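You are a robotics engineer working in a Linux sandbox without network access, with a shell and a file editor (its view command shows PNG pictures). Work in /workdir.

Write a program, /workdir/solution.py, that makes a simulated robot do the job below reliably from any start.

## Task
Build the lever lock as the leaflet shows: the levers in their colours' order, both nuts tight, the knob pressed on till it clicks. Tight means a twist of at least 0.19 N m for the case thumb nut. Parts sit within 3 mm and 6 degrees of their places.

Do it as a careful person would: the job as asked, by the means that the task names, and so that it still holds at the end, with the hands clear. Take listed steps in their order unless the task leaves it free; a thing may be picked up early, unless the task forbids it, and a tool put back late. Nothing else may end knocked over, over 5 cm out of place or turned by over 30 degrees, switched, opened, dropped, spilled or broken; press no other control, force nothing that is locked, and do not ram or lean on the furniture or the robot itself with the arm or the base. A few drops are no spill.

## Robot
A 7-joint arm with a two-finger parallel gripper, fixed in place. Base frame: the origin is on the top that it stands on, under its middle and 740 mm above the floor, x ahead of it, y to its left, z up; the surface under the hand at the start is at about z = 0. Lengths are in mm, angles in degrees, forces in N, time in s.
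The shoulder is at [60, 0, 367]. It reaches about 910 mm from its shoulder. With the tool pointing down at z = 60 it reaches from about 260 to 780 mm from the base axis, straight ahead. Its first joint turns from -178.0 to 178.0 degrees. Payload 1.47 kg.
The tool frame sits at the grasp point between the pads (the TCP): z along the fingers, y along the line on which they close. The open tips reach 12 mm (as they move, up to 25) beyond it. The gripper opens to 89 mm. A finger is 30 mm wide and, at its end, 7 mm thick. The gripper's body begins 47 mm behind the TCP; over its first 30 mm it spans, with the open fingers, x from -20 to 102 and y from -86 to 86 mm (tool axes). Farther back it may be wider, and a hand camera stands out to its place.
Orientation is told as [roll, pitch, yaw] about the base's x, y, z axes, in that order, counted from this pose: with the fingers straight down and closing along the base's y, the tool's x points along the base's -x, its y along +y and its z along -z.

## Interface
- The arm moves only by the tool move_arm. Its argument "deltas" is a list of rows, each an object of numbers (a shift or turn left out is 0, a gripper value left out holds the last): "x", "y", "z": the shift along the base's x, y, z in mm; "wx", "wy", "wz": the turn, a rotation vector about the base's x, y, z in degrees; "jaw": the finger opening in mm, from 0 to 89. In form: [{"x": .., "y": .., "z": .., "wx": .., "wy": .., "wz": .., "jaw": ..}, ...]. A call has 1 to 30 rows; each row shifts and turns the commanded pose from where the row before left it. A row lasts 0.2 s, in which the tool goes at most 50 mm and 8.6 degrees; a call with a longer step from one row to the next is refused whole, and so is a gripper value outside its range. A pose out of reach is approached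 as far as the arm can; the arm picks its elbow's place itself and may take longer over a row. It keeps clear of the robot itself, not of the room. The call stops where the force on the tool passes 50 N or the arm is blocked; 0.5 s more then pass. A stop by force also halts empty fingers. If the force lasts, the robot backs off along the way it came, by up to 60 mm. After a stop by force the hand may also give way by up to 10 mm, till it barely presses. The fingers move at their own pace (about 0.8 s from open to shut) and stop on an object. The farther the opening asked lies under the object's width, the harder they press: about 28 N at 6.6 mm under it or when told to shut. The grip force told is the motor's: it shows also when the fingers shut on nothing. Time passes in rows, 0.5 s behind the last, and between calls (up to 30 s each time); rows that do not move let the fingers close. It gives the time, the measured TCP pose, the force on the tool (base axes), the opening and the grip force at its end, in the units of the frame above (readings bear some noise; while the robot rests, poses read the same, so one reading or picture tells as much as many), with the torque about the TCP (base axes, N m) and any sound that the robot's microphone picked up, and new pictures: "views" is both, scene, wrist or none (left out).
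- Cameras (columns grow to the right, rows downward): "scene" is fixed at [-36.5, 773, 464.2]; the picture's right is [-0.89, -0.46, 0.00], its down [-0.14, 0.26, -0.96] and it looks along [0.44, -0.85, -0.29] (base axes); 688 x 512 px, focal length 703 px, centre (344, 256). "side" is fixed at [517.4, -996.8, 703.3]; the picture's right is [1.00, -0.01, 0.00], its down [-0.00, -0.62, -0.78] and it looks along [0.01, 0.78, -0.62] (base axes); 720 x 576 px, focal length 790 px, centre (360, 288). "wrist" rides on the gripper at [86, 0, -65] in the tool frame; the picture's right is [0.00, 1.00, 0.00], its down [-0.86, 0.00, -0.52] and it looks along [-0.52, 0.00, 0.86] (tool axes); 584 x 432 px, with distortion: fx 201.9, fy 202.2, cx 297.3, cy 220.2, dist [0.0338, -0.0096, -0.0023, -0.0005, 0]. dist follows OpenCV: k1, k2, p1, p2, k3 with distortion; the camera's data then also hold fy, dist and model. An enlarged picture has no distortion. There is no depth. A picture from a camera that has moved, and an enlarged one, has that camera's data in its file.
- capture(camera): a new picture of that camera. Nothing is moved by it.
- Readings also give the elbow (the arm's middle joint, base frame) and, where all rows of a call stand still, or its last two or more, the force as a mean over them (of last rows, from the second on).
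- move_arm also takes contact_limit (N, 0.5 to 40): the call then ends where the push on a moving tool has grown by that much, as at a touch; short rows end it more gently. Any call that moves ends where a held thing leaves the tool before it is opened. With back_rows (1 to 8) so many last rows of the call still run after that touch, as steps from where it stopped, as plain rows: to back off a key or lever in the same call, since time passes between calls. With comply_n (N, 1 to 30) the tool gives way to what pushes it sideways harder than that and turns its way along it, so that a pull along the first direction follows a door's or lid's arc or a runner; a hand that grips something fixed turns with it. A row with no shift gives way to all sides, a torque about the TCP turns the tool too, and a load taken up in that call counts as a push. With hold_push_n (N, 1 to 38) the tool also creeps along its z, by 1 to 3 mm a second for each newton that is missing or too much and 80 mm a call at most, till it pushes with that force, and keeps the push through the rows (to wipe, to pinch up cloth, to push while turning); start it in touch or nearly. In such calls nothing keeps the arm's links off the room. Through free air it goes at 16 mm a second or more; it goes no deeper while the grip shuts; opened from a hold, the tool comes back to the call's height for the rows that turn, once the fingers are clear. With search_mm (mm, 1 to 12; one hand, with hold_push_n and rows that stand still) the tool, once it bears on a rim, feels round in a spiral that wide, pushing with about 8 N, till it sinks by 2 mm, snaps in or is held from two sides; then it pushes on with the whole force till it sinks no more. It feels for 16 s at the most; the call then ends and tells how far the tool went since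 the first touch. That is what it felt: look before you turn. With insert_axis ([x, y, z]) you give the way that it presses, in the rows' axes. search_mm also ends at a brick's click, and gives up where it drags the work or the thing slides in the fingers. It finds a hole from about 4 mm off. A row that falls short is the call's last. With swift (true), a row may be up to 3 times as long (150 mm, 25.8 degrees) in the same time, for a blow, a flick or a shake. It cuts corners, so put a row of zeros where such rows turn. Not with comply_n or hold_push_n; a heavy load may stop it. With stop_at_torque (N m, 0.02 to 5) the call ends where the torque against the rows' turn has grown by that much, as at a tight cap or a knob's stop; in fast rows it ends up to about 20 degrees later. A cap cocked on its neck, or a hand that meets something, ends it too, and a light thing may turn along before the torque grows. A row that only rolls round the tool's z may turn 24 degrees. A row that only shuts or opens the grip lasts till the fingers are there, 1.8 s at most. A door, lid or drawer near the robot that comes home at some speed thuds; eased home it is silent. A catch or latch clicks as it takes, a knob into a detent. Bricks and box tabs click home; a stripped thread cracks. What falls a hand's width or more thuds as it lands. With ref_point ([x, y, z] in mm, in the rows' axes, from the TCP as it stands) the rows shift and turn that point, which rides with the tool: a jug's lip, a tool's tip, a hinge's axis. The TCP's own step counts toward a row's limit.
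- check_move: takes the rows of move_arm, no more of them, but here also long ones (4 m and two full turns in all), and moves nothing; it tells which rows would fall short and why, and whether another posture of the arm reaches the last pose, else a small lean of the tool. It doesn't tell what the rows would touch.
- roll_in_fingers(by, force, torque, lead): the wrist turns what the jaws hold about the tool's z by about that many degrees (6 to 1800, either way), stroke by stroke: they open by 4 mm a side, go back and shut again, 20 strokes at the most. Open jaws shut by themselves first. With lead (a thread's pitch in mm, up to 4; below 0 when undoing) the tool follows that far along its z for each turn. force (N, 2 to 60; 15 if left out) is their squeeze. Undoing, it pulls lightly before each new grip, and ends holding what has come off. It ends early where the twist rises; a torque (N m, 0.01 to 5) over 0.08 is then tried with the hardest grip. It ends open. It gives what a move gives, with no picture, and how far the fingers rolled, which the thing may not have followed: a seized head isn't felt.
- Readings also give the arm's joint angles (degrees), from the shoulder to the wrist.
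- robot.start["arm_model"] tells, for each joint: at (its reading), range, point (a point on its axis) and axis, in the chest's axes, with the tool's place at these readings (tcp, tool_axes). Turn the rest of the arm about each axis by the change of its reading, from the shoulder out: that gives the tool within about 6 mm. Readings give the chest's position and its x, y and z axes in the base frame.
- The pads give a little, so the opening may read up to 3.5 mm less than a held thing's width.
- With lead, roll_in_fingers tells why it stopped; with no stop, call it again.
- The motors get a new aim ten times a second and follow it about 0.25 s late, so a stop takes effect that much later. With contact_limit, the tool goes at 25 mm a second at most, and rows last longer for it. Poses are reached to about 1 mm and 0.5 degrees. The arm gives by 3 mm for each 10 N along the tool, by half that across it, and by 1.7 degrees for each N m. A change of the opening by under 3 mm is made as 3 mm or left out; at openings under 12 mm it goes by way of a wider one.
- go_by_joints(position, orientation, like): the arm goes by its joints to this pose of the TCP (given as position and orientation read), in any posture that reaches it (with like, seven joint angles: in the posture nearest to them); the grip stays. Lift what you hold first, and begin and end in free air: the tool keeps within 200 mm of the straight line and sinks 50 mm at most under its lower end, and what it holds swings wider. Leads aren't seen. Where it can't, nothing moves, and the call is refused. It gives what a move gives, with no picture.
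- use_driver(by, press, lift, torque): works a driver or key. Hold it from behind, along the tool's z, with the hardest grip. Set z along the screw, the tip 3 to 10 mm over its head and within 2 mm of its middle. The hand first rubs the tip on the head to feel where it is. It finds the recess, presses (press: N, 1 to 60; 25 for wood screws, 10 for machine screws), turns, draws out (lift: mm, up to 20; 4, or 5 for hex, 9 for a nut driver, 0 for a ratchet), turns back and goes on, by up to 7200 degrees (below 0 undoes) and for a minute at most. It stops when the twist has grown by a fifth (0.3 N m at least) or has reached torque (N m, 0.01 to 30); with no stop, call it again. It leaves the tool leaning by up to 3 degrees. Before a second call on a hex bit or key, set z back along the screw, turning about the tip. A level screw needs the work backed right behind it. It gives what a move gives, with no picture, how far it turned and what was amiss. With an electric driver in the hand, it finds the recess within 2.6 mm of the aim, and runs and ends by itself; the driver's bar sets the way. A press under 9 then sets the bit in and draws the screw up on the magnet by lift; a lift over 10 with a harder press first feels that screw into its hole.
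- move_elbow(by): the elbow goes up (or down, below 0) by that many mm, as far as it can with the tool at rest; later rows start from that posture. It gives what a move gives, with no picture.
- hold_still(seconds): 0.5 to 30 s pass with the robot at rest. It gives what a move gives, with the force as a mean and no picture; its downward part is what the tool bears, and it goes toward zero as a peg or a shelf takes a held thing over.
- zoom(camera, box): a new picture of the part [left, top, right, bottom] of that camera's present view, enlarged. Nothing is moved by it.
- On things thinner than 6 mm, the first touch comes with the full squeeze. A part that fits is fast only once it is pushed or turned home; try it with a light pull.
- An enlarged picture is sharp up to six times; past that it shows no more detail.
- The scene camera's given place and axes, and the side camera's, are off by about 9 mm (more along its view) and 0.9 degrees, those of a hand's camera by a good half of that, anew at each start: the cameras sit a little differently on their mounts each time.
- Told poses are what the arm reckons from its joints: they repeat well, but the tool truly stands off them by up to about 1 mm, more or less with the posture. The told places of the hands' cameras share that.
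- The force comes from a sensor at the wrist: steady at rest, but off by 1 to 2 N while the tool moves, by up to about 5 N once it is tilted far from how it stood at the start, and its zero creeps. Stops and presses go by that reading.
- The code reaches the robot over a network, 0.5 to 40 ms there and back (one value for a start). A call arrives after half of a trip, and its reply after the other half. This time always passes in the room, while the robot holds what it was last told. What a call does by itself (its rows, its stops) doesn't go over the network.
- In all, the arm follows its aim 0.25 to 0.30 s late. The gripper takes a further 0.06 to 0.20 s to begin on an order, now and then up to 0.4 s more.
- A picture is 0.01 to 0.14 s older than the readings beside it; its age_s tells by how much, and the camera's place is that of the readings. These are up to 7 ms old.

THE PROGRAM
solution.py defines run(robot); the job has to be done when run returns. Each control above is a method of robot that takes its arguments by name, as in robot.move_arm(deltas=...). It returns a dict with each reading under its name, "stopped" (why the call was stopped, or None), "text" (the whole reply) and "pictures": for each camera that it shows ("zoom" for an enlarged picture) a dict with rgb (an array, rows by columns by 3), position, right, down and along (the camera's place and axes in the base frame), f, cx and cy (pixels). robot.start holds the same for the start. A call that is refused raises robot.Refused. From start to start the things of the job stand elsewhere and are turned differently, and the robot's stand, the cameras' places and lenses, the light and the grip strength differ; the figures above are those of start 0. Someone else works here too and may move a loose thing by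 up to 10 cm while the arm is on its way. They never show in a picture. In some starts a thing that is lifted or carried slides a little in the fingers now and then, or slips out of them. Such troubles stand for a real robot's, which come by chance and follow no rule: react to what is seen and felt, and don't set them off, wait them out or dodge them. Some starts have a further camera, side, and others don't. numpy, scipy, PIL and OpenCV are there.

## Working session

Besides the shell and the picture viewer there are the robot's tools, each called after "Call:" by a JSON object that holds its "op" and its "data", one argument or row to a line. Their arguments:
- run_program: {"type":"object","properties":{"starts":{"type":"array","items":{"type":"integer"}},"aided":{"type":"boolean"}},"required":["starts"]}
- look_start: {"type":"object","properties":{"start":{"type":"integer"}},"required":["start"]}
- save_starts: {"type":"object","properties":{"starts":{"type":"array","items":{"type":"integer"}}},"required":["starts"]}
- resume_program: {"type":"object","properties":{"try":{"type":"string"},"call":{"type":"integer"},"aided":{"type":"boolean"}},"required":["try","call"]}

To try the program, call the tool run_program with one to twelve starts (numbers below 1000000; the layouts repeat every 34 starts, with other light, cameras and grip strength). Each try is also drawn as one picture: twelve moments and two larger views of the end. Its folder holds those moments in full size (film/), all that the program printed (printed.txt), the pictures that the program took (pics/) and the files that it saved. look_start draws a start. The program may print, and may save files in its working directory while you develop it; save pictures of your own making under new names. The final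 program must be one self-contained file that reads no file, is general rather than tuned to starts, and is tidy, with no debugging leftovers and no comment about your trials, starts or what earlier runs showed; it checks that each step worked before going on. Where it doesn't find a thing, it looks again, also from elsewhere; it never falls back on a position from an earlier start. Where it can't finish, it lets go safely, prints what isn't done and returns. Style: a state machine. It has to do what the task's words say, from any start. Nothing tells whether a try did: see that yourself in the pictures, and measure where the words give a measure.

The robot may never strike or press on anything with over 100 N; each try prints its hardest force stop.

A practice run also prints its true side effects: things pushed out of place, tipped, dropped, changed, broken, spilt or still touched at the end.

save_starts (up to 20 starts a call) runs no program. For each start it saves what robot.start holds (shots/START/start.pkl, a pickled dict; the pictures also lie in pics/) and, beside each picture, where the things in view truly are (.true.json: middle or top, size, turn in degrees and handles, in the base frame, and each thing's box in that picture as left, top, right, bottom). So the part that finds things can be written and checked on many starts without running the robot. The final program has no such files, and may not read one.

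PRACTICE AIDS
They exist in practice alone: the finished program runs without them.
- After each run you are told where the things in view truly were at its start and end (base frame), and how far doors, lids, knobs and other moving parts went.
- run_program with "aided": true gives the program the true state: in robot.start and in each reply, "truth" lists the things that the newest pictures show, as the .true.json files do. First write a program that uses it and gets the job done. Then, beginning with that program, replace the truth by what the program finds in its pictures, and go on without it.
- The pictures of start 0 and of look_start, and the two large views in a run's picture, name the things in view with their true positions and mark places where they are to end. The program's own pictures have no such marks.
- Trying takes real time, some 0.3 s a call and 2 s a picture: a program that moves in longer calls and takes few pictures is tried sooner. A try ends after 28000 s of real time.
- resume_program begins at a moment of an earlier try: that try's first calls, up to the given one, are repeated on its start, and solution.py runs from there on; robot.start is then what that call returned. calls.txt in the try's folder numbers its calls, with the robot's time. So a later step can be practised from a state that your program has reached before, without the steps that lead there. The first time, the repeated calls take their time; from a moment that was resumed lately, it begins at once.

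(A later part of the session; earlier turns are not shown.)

```bash
cd /workdir; ls; wc -l src/*.py; md5sum solution.py /tmp/final_056.py
```

```text
dev
pics
runs
shots
solution.py
src
start0
   155 src/a_head.py
   277 src/b_solids.py
   223 src/c_models.py
   170 src/d_vision.py
   247 src/e_arm.py
    56 src/f_world.py
   325 src/g_find.py
   311 src/h_plan.py
   213 src/i_work.py
   494 src/j_job.py
  2471 total
bd84686cd3eb6e9477bb50633ed7ab36  solution.py
9cf4baf6491059ff01a2bc9df9553fb2  /tmp/final_056.py
```

```bash
cd /workdir; cat src/g_find.py
```

```text
# ----------------------------------------------------------------------------------------- finding things

BINS = 8                    # edge directions told apart in the coarse search
SURE, LIKELY = 0.5, 0.4     # the scores from which a part counts as seen: from afar, and from close by
FAINT = 0.25                # the score under which a fit means nothing
SHAKES = np.kron(np.diag([4, 4, 5, 14, 14, 20]), [[1], [-1]])      # steps that may lead out of a poor fit
ANY_WAY_UP = tuple((turn(z=137.5 * n) @ turn(y=np.degrees(np.arccos(z))))[:3, 2]
                   for n, z in enumerate(np.linspace(1, -1, 120)))


class Relief:
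    """The evidence for level edges at any height over a patch of the table, fused from several viewpoints."""
    CELL, LAYER, BORDER = 1.5, 3.0, 70

    def __init__(self, stations, low, high, frame):
        self.frame, self.low = frame, np.array(low, float) - self.BORDER * self.CELL
        self.size = ((np.array(high) - low) / self.CELL).astype(int) + 2 * self.BORDER
        self.grounds = [self.ground(views) for views in stations]
        self.layers = {}

    def ground(self, views):
        """A station's edges as they fall on the table, by direction, and where it saw the table."""
        half = self.CELL / 2
        plane = self.frame @ shift(*self.low - half / 2) @ np.diag([half, half, 1, 1])
        maps, seen = np.zeros((BINS, *self.size), np.float32), np.zeros(self.size, np.float32)
        for view in views:
            free = cv2.erode(view.spread(view.unscreened, plane, 2 * self.size), np.ones((3, 3)))
            y, x, width, height = (np.array(cv2.boundingRect(free)) + 1) // 2
            if min(width, height) < 8:
                continue
            fine = np.s_[2 * x:2 * (x + height - 1), 2 * y:2 * (y + width - 1)]
            coarse = np.s_[x:x + height - 1, y:y + width - 1]
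            rgb, claimed = (view.spread(image, plane @ shift(2 * x, 2 * y), free[fine].shape)
                            for image in (cv2.GaussianBlur(view.rgb, (0, 0), 0.6), np.sign(view.claimed)))
            gy, gx = slopes_of(rgb, 0.5)
            new = free[fine] * (1 - claimed)
            xx, xy, yy = (np.einsum("ijk,ijk->ij", a, b) * new for a, b in ((gx, gx), (gx, gy), (gy, gy)))
            for number, angle in enumerate(np.arange(BINS) * np.pi / BINS):
                c, s = float(np.cos(angle)), float(np.sin(angle))
                across = np.abs(c * c * xx + 2 * c * s * xy + s * s * yy)
                strength = np.maximum(np.sqrt(across) - 1.2 * np.sqrt(np.abs(xx + yy - across)) - 1, 0)
                strength = cv2.dilate(strength / (strength + 10), np.ones((3, 3)))
                strength = cv2.GaussianBlur(strength, (0, 0), 1.2)[::2, ::2]
                maps[number][coarse] = np.maximum(maps[number][coarse], strength)
            seen[coarse] = np.maximum(seen[coarse], free[fine][::2, ::2])
        maps = [m - 0.7 * cv2.blur(m, (9, 9)) for m in maps]
        return undo(self.frame, views[0].eye), [np.uint8(100 * m + 100.5) for m in maps + [seen]]

    def layer(self, number):
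        if number not in self.layers:
            total = np.full((BINS + 1, *self.size), -100 * len(self.grounds), np.int16)
            for eye, maps in self.grounds:
                scale = eye[2] / (eye[2] - number * self.LAYER)
                x, y = (eye[:2] - self.low) / self.CELL * (1 - scale)
                total += [cv2.warpAffine(m, np.array([[scale, 0, y], [0, scale, x]]), m.shape[::-1], borderValue=100,
                                         flags=cv2.INTER_LINEAR | cv2.WARP_INVERSE_MAP) for m in maps]
            shares = np.float32(150 / np.maximum(total[BINS], min(150, 100 * len(self.grounds))))
            self.layers[number] = np.int8(total[:BINS] * shares)
        return self.layers[number]

    def matches(self, shape, up, levels):
        """How well a shape's outline from above matches at each spot as it rests one way up; and in which pose."""
        width, height = self.size - 2 * self.BORDER
        best, poses = np.zeros((width, height), np.int32), []
        pose = shape.standing(up)
        points, along, weight = shape.contour(undo(pose, 2000 * EZ))
        weight = evened(weight, along @ pose[:3, :3].T)
        chosen = np.searchsorted(np.cumsum(weight), (np.arange(64) + 0.5) / 64 * weight.sum())
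        points, along = apply(pose, points[chosen]), along[chosen] @ pose[:3, :3].T
        for yaw in span(0, 360, min(30, np.degrees(3.5 / norm(points[:, :2]).max())))[:-1]:
            cells = np.int32(np.round(apply(turn(z=yaw), points)[:, :2] / self.CELL)) + self.BORDER
            bins = np.int32(np.round((heading(along.T) + yaw + 90) / 180 * BINS)) % BINS
            for level in levels:
                layers = np.int32(np.round((points[:, 2] + level) / self.LAYER))
                score = np.zeros((width, height), np.int16)
                for (x, y), number, direction in zip(np.clip(cells, 0, 2 * self.BORDER), layers, bins):
                    score += self.layer(number)[direction, x:x + width, y:y + height]
                np.maximum(best, (np.int32(score) << 14) + len(poses), out=best)
                poses.append(shift(z=level) @ turn(z=yaw) @ pose)
        return best, poses

    def search(self, shape, ups, levels, count, rivals=3):
        """For each of the spots where a shape matches best, its best poses with different ways up."""
        maps, poses = zip(*(self.matches(shape, up, levels) for up in ups))
        maps, radius = np.array(maps), int(max(0.4 * shape.radius, 9) / self.CELL)
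        for _ in range(count):
            peak = np.unravel_index(maps.argmax(), maps.shape)[1:]
            corner = np.maximum(np.array(peak) - radius, 0)
            near = maps[:, corner[0]:peak[0] + radius + 1, corner[1]:peak[1] + radius + 1]
            found = []
            for way in np.argsort(-near.max((1, 2)))[:rivals]:
                cell = corner + np.unravel_index(near[way].argmax(), near[way].shape)
                place = self.low + (cell + self.BORDER) * self.CELL
                found.append(self.frame @ shift(*place) @ poses[way][near[way].max() % (1 << 14)])
            near[:] = 0
            yield found


def showing(stations, body):
    """Of each station, the fewest views that show all that it saw of a body."""
    views = []
    for station in stations:
        shown = np.array([view.shows(view.project(body.hull)) for view in station])
        for _ in range(2):
            best = shown.sum(1).argmax()
            if shown[best].mean() > 0.1:
                views.append(station[best])
                shown &= ~shown[best]
    return views


def at_rest(body):
    """The pose in which a body comes to lie if it is let go on a level top."""
    up = body.pose[:3, :3] @ body.shape.settled(body.pose[2, :3])
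    pose = nudged(body.pose, np.r_[0, 0, 0, rotation_vector(aligning(up, EZ))], body.middle)
    return raised(pose, body.foot - Body(body.shape, pose).foot)


def strongest(fits):
    """The fit that the pictures bear out best; of two equal scores, the one from more edges counts for more."""
    return max(fits, key=lambda fit: fit.score * np.sqrt(fit.seen))


def sunk(body, kit):
    """How deep a body's pose would put it into the table or the mat."""
    skin = apply(body.pose, body.shape.skin)
    return (ground(kit, skin[:, 0], skin[:, 1], 2) - skin[:, 2]).max()


def flaw(body, others, terrain, kit):
    """By how many mm a body fails to lie as a thing can: it is sunk, afloat, wedged into another or off balance."""
    skin = apply(body.pose, body.shape.skin)
    gaps = skin[:, 2] - terrain.widened[terrain.cells(skin)][:, 3] / 10
    feet = cv2.convexHull(np.float32(skin[gaps < max(gaps.min(), 0) + 3, :2]))
    overhang = -cv2.pointPolygonTest(feet, apply(body.pose, body.shape.balance)[:2].tolist(), True)
    return max(sunk(body, kit) - 1, gaps.min() - 1, 60 * max(map(body.overlap, others)) - 1, 0.5 * overhang - 2, 0)


def best_fit(kind, guesses, views, others, kit, slack):
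    """The best fit of a part near any of the guesses or their look-alikes; it favours one that lies flat."""
    terrain = Terrain(kit, others, apply(guesses[0], kind.shape.middle), kind.shape.radius + 45, 1.5)

    def fitted(pose, reach, spread=(3, 3, 3, 10, 10, 10)):
        fit = refine(Body(kind.shape, pose), views, others, spread, reach=reach, slack=slack, most=450)
        doubt = flaw(Body(kind.shape, fit.pose), others, terrain, kit) / (50 * slack)
        return fit._replace(score=fit.score * np.exp(-doubt))

    fit = strongest([fitted(guess, 3.0) for guess in guesses])
    for step in SHAKES:
        if 0.2 < fit.score < SURE:
            fit = strongest([fit, fitted(nudged(fit.pose, step, apply(fit.pose, kind.shape.middle)), 5.0)])
    fit = strongest([fit] + [fitted(fit.pose @ like, 2.0) for like in kind.likes])
    up = min(kind.rests, key=lambda up: angle_between(up, fit.pose[2, :3]))
    if np.abs(up).max() < 1 or angle_between(up, fit.pose[2, :3]) > 8:
        return fit
    upright = rotation_vector(aligning(fit.pose[:3, :3] @ up, EZ))
    flat = nudged(fit.pose, np.r_[0, 0, 0, upright], apply(fit.pose, kind.shape.middle))
    foot = Body(kind.shape, flat).foot - kit[2, 3]
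    level = min((0, MAT_TOP, *(home[2, 3] for home in kind.homes)), key=lambda level: abs(level - foot))
    if abs(level - foot) > 4:
        return fit
    flat = fitted(shift(z=level - foot) @ flat, 2.5, (3, 3, 0.3, 0.15, 0.15, 10))
    return flat if flat.score > fit.score - 0.04 else fit


def sight_parts(parts, stations, fixed, kit, area, rigour):
    """The fits of these parts' kinds that the views offer.

    With rigour 0 the parts are taken to lie on the table or the mat, with 1 also on other things, with 2 in any way.
    """
    sightings, sure = [], []
    views = [view for station in stations for view in station]

    def note(kind, fit):
        sightings.append((kind, fit))
        body = Body(kind.shape, fit.pose)
        if fit.score > SURE + 0.05 and not any(body.clashes(other) for other in fixed + sure):
            sure.append(body)
            for view in views:
                view.claim([body])

    def missing(kind):
        return wanted[kind] - sum(body.shape is kind.shape for body in sure)

    for view in views:
        view.claim([Body(BARE_MAT, kit), *fixed])
    wanted = Counter(part.kind for part in parts)
    for kind in wanted:
        known = [part.pose for part in parts if part.kind is kind and part.pose is not None]
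        for pose in [kit @ home for home in kind.homes] + known:
            body = Body(kind.shape, pose)
            fit = refine(body, showing(stations, body), fixed, (1, 1, 0.3, 0.2, 0.2, 3), reach=2, slack=0.3, most=450)
            note(kind, fit._replace(score=1.2 * fit.score))
    relief = Relief(stations, *area, kit)
    for kind in filter(missing, wanted):
        levels = (0, MAT_TOP, *{home[2, 3] for home in kind.homes}) + (rigour > 0) * (22, FLOOR, 42, 52, WALL_TOP + 4)
        spots = relief.search(kind.shape, ANY_WAY_UP if rigour > 1 else kind.rests, levels, 50, 3 + rigour)
        free = ([pose for pose in poses if max(map(Body(kind.shape, pose).overlap, fixed + sure)) < 0.03 + 0.1 * rigour]
                for poses in spots)
        for number, poses in enumerate(islice(filter(None, free), 20)):
            if missing(kind) > 0 or number < 2:
                note(kind, best_fit(kind, poses, showing(stations, Body(kind.shape, poses[0])), fixed + sure, kit, 0.3))
    return [(kind, fit) for kind, fit in sightings if fit.score > FAINT]


def colours_on(pose, stretch, views):
    """The colours along a stretch of a lever's upper face, from each view that shows all of it."""
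    spots = apply(pose, lattice(span(*stretch, 0.5), span(-6, 6, 0.5), (3 * (pose[2, 2] > 0),)))
    return [np.float32(sample(view.rgb, view.project(spots)[None])[0]) for view in views
            if view.shows(view.project(spots)).all() and not view.screens.hide(spots, view.eye).any()]


def face_up(pose, views):
    """Whether a lever lies with its number and its paint upward; its back is plain brass."""
    contrasts = [np.percentile(norm(colours - np.median(colours, 0)), 90) / (norm(np.median(colours, 0)) + 20)
                 for colours in colours_on(pose, (49.5, 57.5), views)]
    return np.mean(contrasts or 1) > 0.2


def paint_misses(pose, views):
    """How far the colour at a lever's round end is off each of the paints."""
    colour = np.median(np.vstack(colours_on(pose, (8, 19), views) + [np.ones(3)]), axis=0) + 1
    return {f"{name} lever": norm(colour / colour.sum() - paint) for name, paint in PAINTS.items()}


def sort_levers(levers, stations):
    """Deals the poses found for levers out among the levers by their colours."""
    poses, costs = [lever.pose for lever in levers if lever.pose is not None], []
    for pose in poses:
        views = showing(stations, Body(LEVER.shape, pose))
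        misses, trust = paint_misses(pose, views), 1 if face_up(pose, views) else 0.1
        costs.append([trust * misses[lever.name] ** 2 for lever in levers])
    for lever in levers:
        lever.pose = None
    for found, number in zip(*linear_sum_assignment(np.reshape(costs, (len(poses), len(levers))))):
        levers[number].pose = poses[found]


def squared(pose, view):
    """The spindle's pose, turned to match the slant of its square's lower edge: a line with a blank face inside it."""
    angles = heading(undo(pose, view.eye)) + span(-50, 50, 1)
    lines = lattice(span(2, 5, 0.125), np.linspace(-3.1, 3.1, 20), (0,))
    pixels = np.reshape([view.project(apply(pose @ turn(z=angle), lines)) for angle in angles], (-1, 20, 2))
    x, y = unit(pixels[:, -1] - pixels[:, 0]).T[..., None, None]
    gx, gy = (sample(slope, pixels) for slope in view.slopes())
    strength = np.maximum(norm(gx * y - gy * x) - 1.5 * norm(gx * x + gy * y), 0)
    edges = np.sqrt(strength).mean(1).reshape(len(angles), -1)
    best = np.convolve((edges[:, 8:] - edges[:, :-8]).max(1), np.hanning(7), "same").argmax()
    spin = (angles[best] + 45) % 90 - 45
    return pose @ turn(z=spin if abs(spin) > 6 else spin / 2)      # a small difference is split with the fit


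def fit_in_hand(guess, view, others, tool, play):
    """Fits a held part: where it is expected, or else where it may have slid to between the pads."""
    def fitted(poses, spread, reach):
        return [refine(Body(guess.shape, pose), [view], others, spread, tool, reach) for pose in poses]

    def slid_by(swings, spins, falls, spread, reach):
        pads = tool @ shift(z=15)
        poses = [raised(pads @ turn(0, swing, spin) @ inverse(pads) @ guess.pose, -fall)
                 for swing, spin, fall in lattice(swings, spins, falls)]
        return [fit for fit in fitted(poses, spread, reach)
                if abs((inverse(pads) @ fit.pose @ inverse(guess.pose) @ pads)[1, 3]) < 3]

    fit, = fitted([guess.pose], (0.4, 0.5, 0.3, 1, 1, play), 1.4)
    swings = range(-8, 9, 4) if fit.score < SURE else (0,)
    slid = strongest([fit] + slid_by(swings, (0,), (0, 4), (2, 0.5, 2, 1, 6, 1.5 * play), 3))
    if max(fit.score, slid.score) < LIKELY:
        slid = strongest([slid] + slid_by(range(-48, 49, 8), (-20, 0, 20), (0, 6, 12), (4, 2, 4, 3, 10, 10), 5))
    fit = slid if slid.score > fit.score + 0.06 else fit
    if guess.shape is SPINDLE.shape and 20 < angle_between(undo(fit.pose, view.eye), EZ) < 60:
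        square, = fitted([squared(fit.pose, view)], (0.4, 0.5, 0.3, 1, 1, 0.1), 1.4)
        fit = square if square.score > fit.score - 0.1 else fit
    return fit


def fit_in_seat(seated, views, others):
    """Fits a part that has been let go at its seat: there, or else held up above it."""
    fit = refine(seated, views, others, (0.6, 0.6, 0.3, 0.5, 0.5, 3), reach=1.5)
    high = [refine(Body(seated.shape, shift(z=height) @ seated.pose), views, others, (1, 1, 2, 5, 5, 4), reach=3)
            for height in (0, 3, 6, 10)]
    high = max([fit] + [f for f in high if f.pose[2, 3] > seated.pose[2, 3] - 0.8], key=lambda fit: fit.score)
    return high if high.score > fit.score + 0.06 else fit


def fit_case(kit, views, others):
    """Fits the case very near the pose that it is known to have."""
    return refine(Body(CASE, kit), views, others, (0.5, 0.5, 0.25, 0.03, 0.03, 0.08), reach=1.4, most=4000)


def pushed_case(kit, stations, others):
    """The kit's new pose if the views show clearly that it has been pushed, else None."""
    def fitted(guess):
        views = showing(stations, Body(CASE, guess))
        rough = refine(Body(CASE, guess), views, others, (4, 4, 0.25, 0.03, 0.03, 1.5), reach=6, most=2000)
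        return fit_case(rough.pose, views, others)

    old, guesses = fit_case(kit, showing(stations, Body(CASE, kit)), others), [kit]
    if old.seen < 600:
        return None
    if old.score < FAINT:
        guesses = [kit @ shift(*by) for by in lattice((-8, 0, 8), (-8, 0, 8))]
        guesses += [pose for pose, in Relief(stations, (-100, -120), (140, 120), kit).search(CASE, UP, (MAT_TOP,), 5)]
    new = strongest(map(fitted, guesses))
    return new.pose if new.score > max(old.score + 0.06, 0.18) and new.seen > 600 else None


def calibrated(eyes, cases):
    """The camera's true mount and the kit's pose, from the case's poses as seen from the told camera poses."""
    corners = lattice((-75, 100), (-58, 58), (45,))
    seen = [undo(eye, apply(case, corners)) for eye, case in zip(eyes, cases)]
    first = shift(*cases[0][:2, 3]) @ turn(z=heading(cases[0][:3, 0]))

    def poses(x):
        return shift(*x[:3]) @ turn(*x[3:6]), first @ shift(*x[6:9]) @ turn(*x[9:])

    def misses(x):
        mount, kit = poses(x)
        rows = [(apply(eye @ mount, points) - apply(kit, corners)).ravel() / 0.5 for eye, points in zip(eyes, seen)]
        return np.r_[np.concatenate(rows), x / (8, 8, 8, 1, 1, 1, 99, 99, 0.3, 0.03, 0.03, 99)]

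    result = least_squares(misses, np.zeros(12), loss="soft_l1")
    return *poses(result.x), 0.5 * np.median(np.abs(result.fun))
```

```bash
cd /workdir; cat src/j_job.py
```

```text
# ------------------------------------------------------------------------------------------------ the job

TRIES = 12                  # how often one part may be begun
SURVEY = ((-180, 10), (-160, -200), (0, -210), (0, 10), (160, 20), (160, -200), (320, -190), (380, -80), (300, 20))
WORK_PLACE = (((-320, -340), (450, 165)), ((-420, -420), (520, 175)))     # searched at first, and later on
NUT_WIDTH = NUT.handles[0].width
SNUG, TIGHT = 0.09, 0.19    # twists in N m: of a nut that has come down on the cover, and of a tight one
PUSHES = (8, 14, 20, 26, 32, 38, 38)    # in N, on the knob
SAG = 0.58                  # how far the arm gives upward for each N of a push down
STROKES = 26                # the half turns that a nut may take
SEARCH = [radius * np.array([np.cos(2.4 * n), np.sin(2.4 * n)]) for n, radius in enumerate(0.32 * np.arange(22) ** 0.5)]
BLIND = range(8, 13)        # the tries at a seat that go by the planned hold, in case the looks mislead
FAILURES = 20               # how many steps may fail in all
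BAD_DATA = (ValueError, IndexError, cv2.error)      # what a fit or a plan raises when it has nothing to go on


class Job(Worker):
    """The state machine: each state does one step, checks it and returns the next state."""

    def __init__(self, robot):
        super().__init__(robot)
        self.plan = self.planner = None
        self.surveys = self.tries = self.failures = self.strokes = 0
        self.snug = False       # whether the nut in work has come down on the cover
        self.idle_twist = 0.0   # what the wrist reads with the fingers free

    def start(self):
        """Draws the hand in, away from whatever may stand around, and turns it to the middle of its range."""
        arm = self.arm
        at = polar(arm.aim)
        at[3] += 360 * round((arm.reading["joint angles"][6] - at[3]) / 360)
        inside = np.r_[np.clip(at[0], -70, 10), 370, 300, at[3], 0, 0]
        way = np.vstack([np.linspace(at, inside, 4), np.linspace(inside, inside * (1, 1, 1, 0, 0, 0), 5)])
        arm.move(*(from_polar(*at) for at in way))
        arm.raise_elbow()
        return self.find_case

    def find_case(self):
        arm = self.arm
        for azimuth in (-10, -40, 20):
            way = np.linspace(polar(arm.aim), (azimuth, 360, 300, 0, 0, -25), 4)
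            arm.move(*(from_polar(*at) for at in way), jaw=WIDE_OPEN, rest=2)
            spots = apply(shift(SHOULDER[0]) @ turn(z=azimuth), lattice((350, 560), (-280, 0, 280), (0,)))
            views = [arm.zoom(spot, 130) for spot in spots]
            relief = Relief([views], (250, -450), (750, 450), np.eye(4))
            for pose, in relief.search(CASE, UP, (MAT_TOP,), 3):
                fit = refine(Body(CASE, pose), views, spread=(5, 5, 10, 1, 1, 4), reach=5, slack=0.4)
                if fit.score > 0.3 and fit.seen > 300:
                    self.kit = arm.chain.kit = fit.pose
                    return self.calibrate
        raise Failure("the lock case was not found")

    def calibrate(self):
        """Looks at the case from many sides to learn where it stands and how the camera sits on the hand."""
        eyes, cases, miss = [], [], np.inf
        for roll, lean in ((0, 0), (45, 18), (135, 0), (90, -16), (-45, 18), (-135, 0), (-90, 18), (0, -16)):
            point = apply(self.kit, (10, 0, 45))
            if self.face(point, (210,), lambda at, sight: abs(at[3] - roll) + 2 * abs(at[5] + lean)) is None:
                continue
            view = self.arm.zoom(apply(self.kit, lattice((-70, 100), (-55, 55), (50,))), 2)
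            fit = max((refine(Body(CASE, self.kit), [view], spread=(6, 6, 6, 1, 1, 1), reach=reach, most=2000)
                       for reach in (2, 5, 12)), key=lambda fit: fit.score)
            if fit.score > 0.3:
                eyes.append(view.pose @ inverse(self.arm.mount))
                cases.append(eyes[-1] @ inverse(view.pose) @ fit.pose)
                self.arm.mount, self.kit, miss = calibrated(eyes, cases)
        if len(eyes) < 4 or miss > 0.5:
            self.kit, self.arm.mount = None, np.eye(4)
            raise Failure("the views of the case do not agree")
        return self.survey

    def survey(self):
        """Looks over the whole work place, each time from other spots, and finds all the loose parts."""
        again = min(self.surveys, 1)
        aside = apply(turn(z=140 * self.surveys), (45 * again, 0, 0))
        stations = self.overviews([(apply(self.kit, aside + (x, y, 0)), 0) for x, y in SURVEY], 100)
        loose = [part for part in self.parts if not part.done and (part is not self.part or part.pose is None)]
        self.surveys += 1
        self.identify(loose, stations, WORK_PLACE[again], again)
        return self.next_part

    def seek(self):
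        """Looks for the part around the place where it was lost; it may lie there in any way."""
        point = np.r_[self.part.lost_at[:2], 20]
        stations = self.overviews([(point, apply(spin @ turn(z=50 * self.tries), 70 * EX)) for spin in spins(120)], 55)
        place = undo(self.kit, point)[:2]
        for rigour in (1, 2):
            if self.part.pose is None:
                self.identify([self.part], stations, (place - 110, place + 110), rigour)
        return self.survey if self.part.pose is None else self.next_part

    def identify(self, parts, stations, area, rigour):
        """Takes the best sightings that do not get in each other's way; looks closer at the doubtful ones."""
        def merit(sighting):
            body = Body(sighting[0].shape, sighting[1].pose)
            alike = sum(other.shape is body.shape and norm(other.middle - body.middle) < 8 for other in self.mirages)
            return sighting[1].score * 0.85 ** alike

        doubts = Counter()
        fixed = self.bodies()[:2] + [part.body for part in self.parts if part not in parts and part.pose is not None]
        sightings = sorted(sight_parts(parts, stations, fixed, self.kit, area, rigour), key=merit, reverse=True)
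        for part in parts:
            part.lose()
        for kind, fit in sightings:
            part = next((part for part in parts if part.kind is kind and part.pose is None), None)
            if part is None or any(Body(kind.shape, fit.pose).overlap(other) > 0.06 for other in self.bodies()):
                continue
            if merit((kind, fit)) >= SURE:
                part.pose = fit.pose
            elif doubts[kind] < 4:
                doubts[kind] += 1
                part.pose = fit.pose
                part.pose, _ = self.examine(part, self.credible)
        sort_levers([part for part in parts if part.kind is LEVER], stations)

    @property
    def credible(self):
        """The score from which a close look is believed; it sinks as the search goes on."""
        return LIKELY - 0.015 * max(self.tries - 2, 0)

    def next_part(self):
        part = next((part for part in self.parts if not part.done), None)
        if part is None:
            return self.finish
        if part is not self.part:
            self.part, self.tries, self.wary = part, 0, False
        self.tries += 1
        if self.tries > TRIES or self.failures >= FAILURES:
            return self.finish
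        return self.inspect if part.pose is not None else self.survey if part.lost_at is None else self.seek

    def inspect(self):
        """Looks closely at the part in work."""
        part = self.part
        pose, views = self.examine(part, self.credible)
        seen = part
        if pose is not None and part.kind is LEVER:
            seen, pose = self.read_lever(pose, views)
        if pose is None or seen.done:
            part.lose()
            return self.seek
        part.pose, seen.pose = seen.pose, pose      # two levers that were mistaken for each other change places
        if seen is not part:
            return self.next_part
        if part.near_seat(self.kit):
            self.follow_case()
            part.pose = pose
        if part.sits(self.kit, lenient=self.tries > 3):
            return self.seated
        if part.fast and part.kind is KNOB:
            return self.straighten
        if part.fast:
            raise Failure(f"the {part.name} is fast but does not sit as it should")
        return self.prepare

    def prepare(self):
        self.planner = Planner(self.arm.chain, self.kit, self.bodies(self.part), self.part)
        return self.choose_grip

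    def read_lever(self, pose, views):
        """Tells which lever has been seen, and its pose; the outline is the same both ways up, but not the print."""
        printed, misses = face_up(pose, views), paint_misses(pose, views)
        lever = min(self.parts, key=lambda part: misses.get(part.name, np.inf)) if printed else self.part
        return lever, pose if printed == (pose[2, 2] > 0) else pose @ LEVER_OVER

    def choose_grip(self):
        part, depth = self.part, sunk(self.part.body, self.kit)
        self.plan = self.planner.plan()
        if self.plan is None and depth > 0.3:       # it was seen lower than it can lie
            part.pose = raised(part.pose, depth)
            return self.prepare
        if self.plan is None or len(part.refused) > 15:
            part.refused = ()
            raise Failure(f"no grip was found for the {part.name}")
        if self.plan.seating and part.kind is NUT:
            spin = polar(self.plan.target @ self.plan.grip)[3] - polar(self.on_nut())[3]
            self.plan = self.plan._replace(target=self.plan.target @ turn(z=spin))
        return self.approach

    def approach(self):
        """Goes over the part and looks whether it still lies as it did."""
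        arm, part, plan = self.arm, self.part, self.plan
        grip, end = part.pose @ plan.grip, plan.target @ plan.grip
        terrain, laden = self.overall(part), self.outline(plan.width, inverse(plan.grip))
        hover = over(withdrawn(grip, 25), self.overall(), mitten_points(round(plan.opening)))
        onward = [withdrawn(grip, 25), grip, *route(grip, over(end, terrain, laden), terrain, laden), end]
        if not self.travel(hover, onward, plan.opening):
            part.refused += (grip,)
            return self.choose_grip
        view = arm.zoom(part.body.hull, 6)
        fit = refine(part.body, [view], self.bodies(part), (0.7, 0.7, 0.3, 0.3, 0.3, 1.5), reach=2)
        if fit.seen < 25:       # something else hides it from here
            return self.pick
        if fit.score < 0.7 * LIKELY:
            part.refused += (grip,)
            return self.next_part
        part.pose = fit.pose
        return self.pick

    def pick(self):
        """Shuts the fingers on the part; where they would have little of it, they go down till they touch."""
        arm, part, plan = self.arm, self.part, self.plan
        grip = part.pose @ plan.grip
        x, _, z = undo(plan.grip, part.kind.shape.skin).T
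        bite = np.minimum(PAD - np.abs(x), tip_reach(plan.width) - z).max()
        flat = bite < 5 and (part.kind.drop > 2.5 or not plan.seating)
        if self.grope(withdrawn(grip, 25), 4, 5) and not self.grope(grip @ shift(z=2.7 * flat), 3, 2.5) and not flat:
            arm.move(withdrawn(arm.aim, 0.7))
        if norm(grip[:3, 3] - arm.tool[:3, 3]) > 2.5 + 1.2 * flat:
            part.refused += (grip,)
            raise Failure(f"the fingers met something on their way to the {part.name}")
        arm.grip(0)
        if not -plan.give < arm.opening - plan.width < 2:
            raise Failure(f"the fingers did not close on the {part.name}")
        self.held, self.held_width = inverse(arm.tool) @ part.pose, arm.opening
        return self.lift

    def lift(self):
        """Lifts the part clear of what is around it; from under the stand's edge it is drawn out first."""
        way, hull = [self.arm.aim], self.part.body.hull
        if STAND.gaps(lift(hull[:, :2], STAND_TOP))[0] < 4:
            way += [raised(way[0], 6), shift(STAND_FRONT + 6 - hull[:, 0].min(), 0, 6) @ way[0]]
        rise = self.planner.around.lifts(way[-1:], self.outline())[0, -3]
        if not all(self.grope(pose, 25, 5) for pose in way[1:] + [raised(way[-1], np.clip(rise, 0, 60) + 12)]):
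            self.held = None
            raise Failure(f"the {self.part.name} is stuck")
        self.check_hold()
        return self.carry

    def bring(self):
        """Takes the part over the place where it is to go, if the arm can."""
        goal = self.plan.target @ inverse(self.held)
        return self.travel(over(goal, self.overall(), self.outline()), [goal])

    def carry(self):
        if not self.bring():
            raise Failure(f"the {self.part.name} cannot be brought to its place")
        return self.insert if self.plan.seating else self.set_down

    def set_down(self):
        self.check_hold()
        target = self.plan.target @ inverse(self.held)
        if self.grope(raised(target, 8), 4, 5):
            self.grope(raised(target, -2))
        return self.release

    def insert(self):
        """Lowers the part into its seat; where it is held up, tries again a little aside."""
        arm, part, seat = self.arm, self.part, inverse(self.kit) @ self.plan.target
        self.see_hold()
        self.follow_case()
        target = self.kit @ seat
        terrain = Terrain(self.kit, self.bodies(part), target[:3, 3])
        hand, offsets = hand_points(round(self.plan.width + RELEASE_SPARE)), list(SEARCH)
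        hold, arm.clicked = self.held, False    # each look starts from this hold, so that its errors do not add up
        for number in range(len(SEARCH)):
            goal, aside = target @ inverse(self.held), offsets.pop(0)
            entry = max(terrain.lifts([goal], self.outline())[0, -4], 0) + 9
            if arm.aim[2, 3] < goal[2, 3] + entry:
                self.grope(raised(arm.aim, goal[2, 3] + entry - arm.aim[2, 3]), 15, 4)
            self.grope(raised(goal, entry), 4, 5)
            self.held = hold
            self.see_hold()
            if norm(apply(self.held - hold, part.kind.shape.hull)).max() > 2:
                hold = self.held
            falls = terrain.lifts([target @ inverse(self.held)], hand)[0, :3] + 0.8
            slid = norm(step_between(self.held, inverse(self.plan.grip), part.kind.shape.middle)) > 5
            if slid and falls[0] > part.kind.drop + 2:
                raise Failure(f"the {part.name} has slid too far in the fingers")
            if number in BLIND and not slid:
                self.held, aside = inverse(self.plan.grip), SEARCH[BLIND.index(number)]
            fall = np.clip(falls[falls < part.kind.drop + 2].max(initial=falls[0]), -1, part.kind.drop)
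            goal = self.kit_near(target[:3, 3]) @ shift(*aside) @ seat @ inverse(self.held)
            arm.settle(raised(goal, entry))
            free = arm.force
            self.grope(raised(goal, fall), 2.5)
            if arm.tool[2, 3] - goal[2, 3] < max(fall, 0) + 1.8 + part.kind.proud:
                return self.start_thread if part.kind is NUT else self.release
            nudge = ((arm.force - free) @ self.kit[:3, :3])[:2]
            if norm(nudge) > 0.5 and norm(aside) < 1.6:
                offsets.insert(0, aside + 0.55 * unit(nudge))
        raise Failure(f"the {part.name} does not go into its seat")

    def see_hold(self):
        if not self.check_hold():
            raise Failure(f"the {self.part.name} cannot be made out in the fingers")

    def release(self):
        arm, part = self.arm, self.part
        part.pose, self.held = arm.tool @ self.held, None
        self.let_go(self.plan.width)
        if self.plan.seating:
            return self.verify
        part.pose, part.releases = at_rest(part.body), (*part.releases, part.pose[2, :3])
        return self.next_part

    def open_fingers(self, width, spare):
        """Opens the fingers beyond a part's width, as far as there is room."""
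        arm = self.arm
        terrain = Terrain(self.kit, self.bodies(self.part), arm.tool[:3, 3], 150)
        openings = [min(round(width + more), WIDE_OPEN) for more in np.linspace(spare, RELEASE_SPARE, 6)]
        roomy = [opening for opening in openings if terrain.room([arm.tool], hand_points(opening), -1.5)[0] >= 1]
        arm.grip(max((roomy + openings[-1:])[0], 12))

    def let_go(self, width):
        self.open_fingers(width, 12)
        self.grope(withdrawn(self.arm.aim, 25), 8, 5)
        self.arm.move(raised(self.arm.aim, 25), rest=2)

    def verify(self):
        """Looks whether the part sits in its seat."""
        part = self.part
        seated = Body(part.kind.shape, part.kind.nearest(self.kit @ part.seat, part.pose))
        fit = fit_in_seat(seated, [self.arm.zoom(seated.hull, 10)], self.bodies(part))
        part.pose = fit.pose
        return self.seated if fit.score > LIKELY and part.sits(self.kit) else self.next_part

    def seated(self):
        part = self.part
        if part.kind.proud and not part.fast:
            return self.reach_nut if part.kind is NUT else self.press
        part.done = True
        return self.next_part

    def on_nut(self, turned=0.0, height=0.0):
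        """The tool's pose at a nut's stud, so far into a half turn whose ends are clear of the cover's boss."""
        azimuth, radius, seat = polar(self.kit @ self.part.seat @ DOWN)[:3]
        roll = np.clip((azimuth - heading(self.kit[:3, 0])) % 180 - 180, -150, -30)
        return from_polar(azimuth, radius, seat + 4.5 + tip_reach(NUT_WIDTH) + height, roll + turned)

    def start_thread(self):
        """Gives the nut half a turn about its own axis under a light push, so that the thread takes."""
        arm, axis = self.arm, (self.arm.tool @ self.held)[:3, 3]
        arm.move(*(nudged(arm.aim, np.r_[np.zeros(5), -angle], axis) for angle in span(30, 180, 30)), hold_push_n=3)
        arm.aim = arm.tool
        self.part.pose, self.held, self.strokes, self.snug = arm.tool @ self.held, None, 0, False
        return self.regrip

    def reach_nut(self):
        if not self.travel(self.on_nut(0, 30), [self.on_nut(), self.on_nut(90), self.on_nut(180)], NUT_WIDTH + 7):
            raise Failure(f"the {self.part.name} is out of reach")
        self.strokes, self.snug = 0, False
        return self.regrip

    def regrip(self):
        """Opens the fingers, turns them back above the cover's boss and takes the nut anew."""
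        arm = self.arm
        self.strokes += 1
        if self.strokes > STROKES:
            raise Failure(f"the {self.part.name} does not get tight")
        self.open_fingers(NUT_WIDTH, 7)
        turned = wrapped(polar(arm.aim)[3] - polar(self.on_nut(90))[3]) + 90
        arm.move(self.on_nut(turned, 10), rest=0)
        arm.roll(-turned, jaw=NUT_WIDTH + 7)
        if not self.grope(self.on_nut(), 4, 5):
            raise Failure(f"the fingers met something on their way to the {self.part.name}")
        self.idle_twist = arm.twist
        arm.grip(0)
        if not -4 < arm.opening - NUT_WIDTH < 1.5:
            raise Failure(f"the fingers did not close on the {self.part.name}")
        return self.tighten if self.snug else self.screw

    def screw(self):
        """Runs the nut down by half a turn, or till it is snug."""
        self.snug = not self.arm.roll(180, stop_at_torque=SNUG)
        return self.regrip

    def tighten(self):
        """Turns the nut as hard as the grip allows, then feels in small steps whether that is tight."""
        arm, twists = self.arm, []
        arm.roll(35, swing=4, rest=0)
        for _ in range(25):
            arm.roll(2, rest=0)
            twists.append(arm.twist - self.idle_twist)
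            if twists[-1] > TIGHT + max(0.08 - 0.004 * len(twists), 0.02):
                self.part.fast = True
                self.let_go(NUT_WIDTH)
                return self.verify
        self.snug = max(twists) > SNUG
        return self.regrip

    def press(self):
        """Presses on the knob with the shut fingers, harder and harder, till it clicks.

        Under load the arm also bends to the side. That is made up for as the push grows and as it is taken off.
        """
        arm, knob = self.arm, self.part
        top = rigid(place=apply(knob.pose, 2 * knob.kind.shape.middle)) @ DOWN
        azimuth, radius, height = polar(top)[:3]
        touch = from_polar(azimuth, radius, height + tip_reach(0), np.clip(polar(arm.aim)[3], -90, 90))
        if not self.travel(raised(touch, 20), [touch], 0):
            raise Failure("the knob is out of reach")
        if self.grope(raised(touch, -4)):
            raise Failure("the fingers did not meet the knob")
        bend = lead = np.zeros(2)       # how far the arm bends for each N, and how far it has been sent against that
        for push in PUSHES:
            arm.move(shift(*-push * bend - lead) @ arm.aim, stride=0.5, rest=6, hold_push_n=push)
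            lead = -push * bend
            bend = ((arm.tool - touch)[:2, 3] - lead) / push
            if arm.clicked:
                break
        unloaded = shift(*push * bend, push * SAG) @ arm.aim
        arm.move(unloaded, raised(unloaded, 35), stride=3, rest=2)
        arm.aim = arm.tool
        knob.fast = arm.clicked
        return self.verify if knob.fast else self.next_part

    def straighten(self):
        """Rights a knob that leans: the fingers shut on its head along the lean, from around its proper axis."""
        arm, knob, head = self.arm, self.part, KNOB.handles[0]
        seat = self.kit @ knob.seat
        azimuth, radius, height = polar(seat @ DOWN)[:3]
        roll = (azimuth - heading(knob.body.middle - seat[:3, 3])) % 180 - 90
        grip = from_polar(azimuth, radius, height + head.up[0] - 4 + tip_reach(head.width), roll)
        if not self.travel(raised(grip, 35), [grip], head.width + 20):
            raise Failure("the knob is out of reach")
        if not self.grope(grip, 4, 5):
            raise Failure("the fingers met something on their way to the knob")
        arm.grip(0)
        self.let_go(head.width)
        return self.verify

    def recover(self):
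        """Frees the hand after a step that failed, and has a new look around."""
        arm, part = self.arm, self.part
        if self.kit is None:
            return self.start
        if self.holding():
            return self.park
        if arm.reading["gripper_force"] > 5 and (self.held is None or arm.opening > 1.5):
            self.open_fingers(arm.opening, 8)
        if self.held is not None:
            part.pose, self.held = arm.tool @ self.held, None
            return self.trace_fall
        self.rise()
        return self.survey

    def trace_fall(self):
        """A part that has been dropped may have fallen into its seat; else it is sought."""
        part = self.part
        self.rise()
        if not part.near_seat(self.kit):
            part.lose()
            return self.seek
        part.pose = part.kind.nearest(self.kit @ part.seat, part.pose)
        return self.next_part

    def park(self):
        """Takes a part that will not go where it should to a free spot, to grip it anew."""
        self.rise()
        for target in self.planner.parkings(self.arm.tool @ self.held, inverse(self.held)):
            self.plan = self.plan._replace(target=target, seating=False)
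            if self.bring():
                return self.set_down
        self.put_down()
        return self.trace_fall

    def put_down(self):
        """Lowers what the fingers hold till it touches, and lets it go."""
        arm, part = self.arm, self.part
        arm.move(raised(arm.aim, -150), stride=4, contact_limit=3)
        part.pose, self.held = arm.tool @ self.held, None
        self.let_go(self.held_width)

    def finish(self):
        """Puts down what the fingers still hold, right where they are, and takes the hand clear."""
        arm = self.arm
        if self.holding():
            self.put_down()
        arm.move(raised(arm.aim, np.clip(260 - arm.aim[2, 3], 0, 100)))
        return self.report

    def report(self):
        missing = [part.name for part in self.parts if not part.done]
        print("Not done: " + ", ".join(missing) if missing else "The lock is built.")

    def after(self, failure):
        """The state that follows on a failure."""
        print(f"Trouble: {failure}")
        self.failures += 1
        beyond = self.failures - FAILURES
        return self.recover if beyond <= 0 else self.finish if beyond == 1 else self.report


def run(robot):
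    job = Job(robot)
    state = job.start
    while state:
        try:
            state = state()
        except (Failure, robot.Refused, *BAD_DATA) as failure:
            state = job.after(failure)
```

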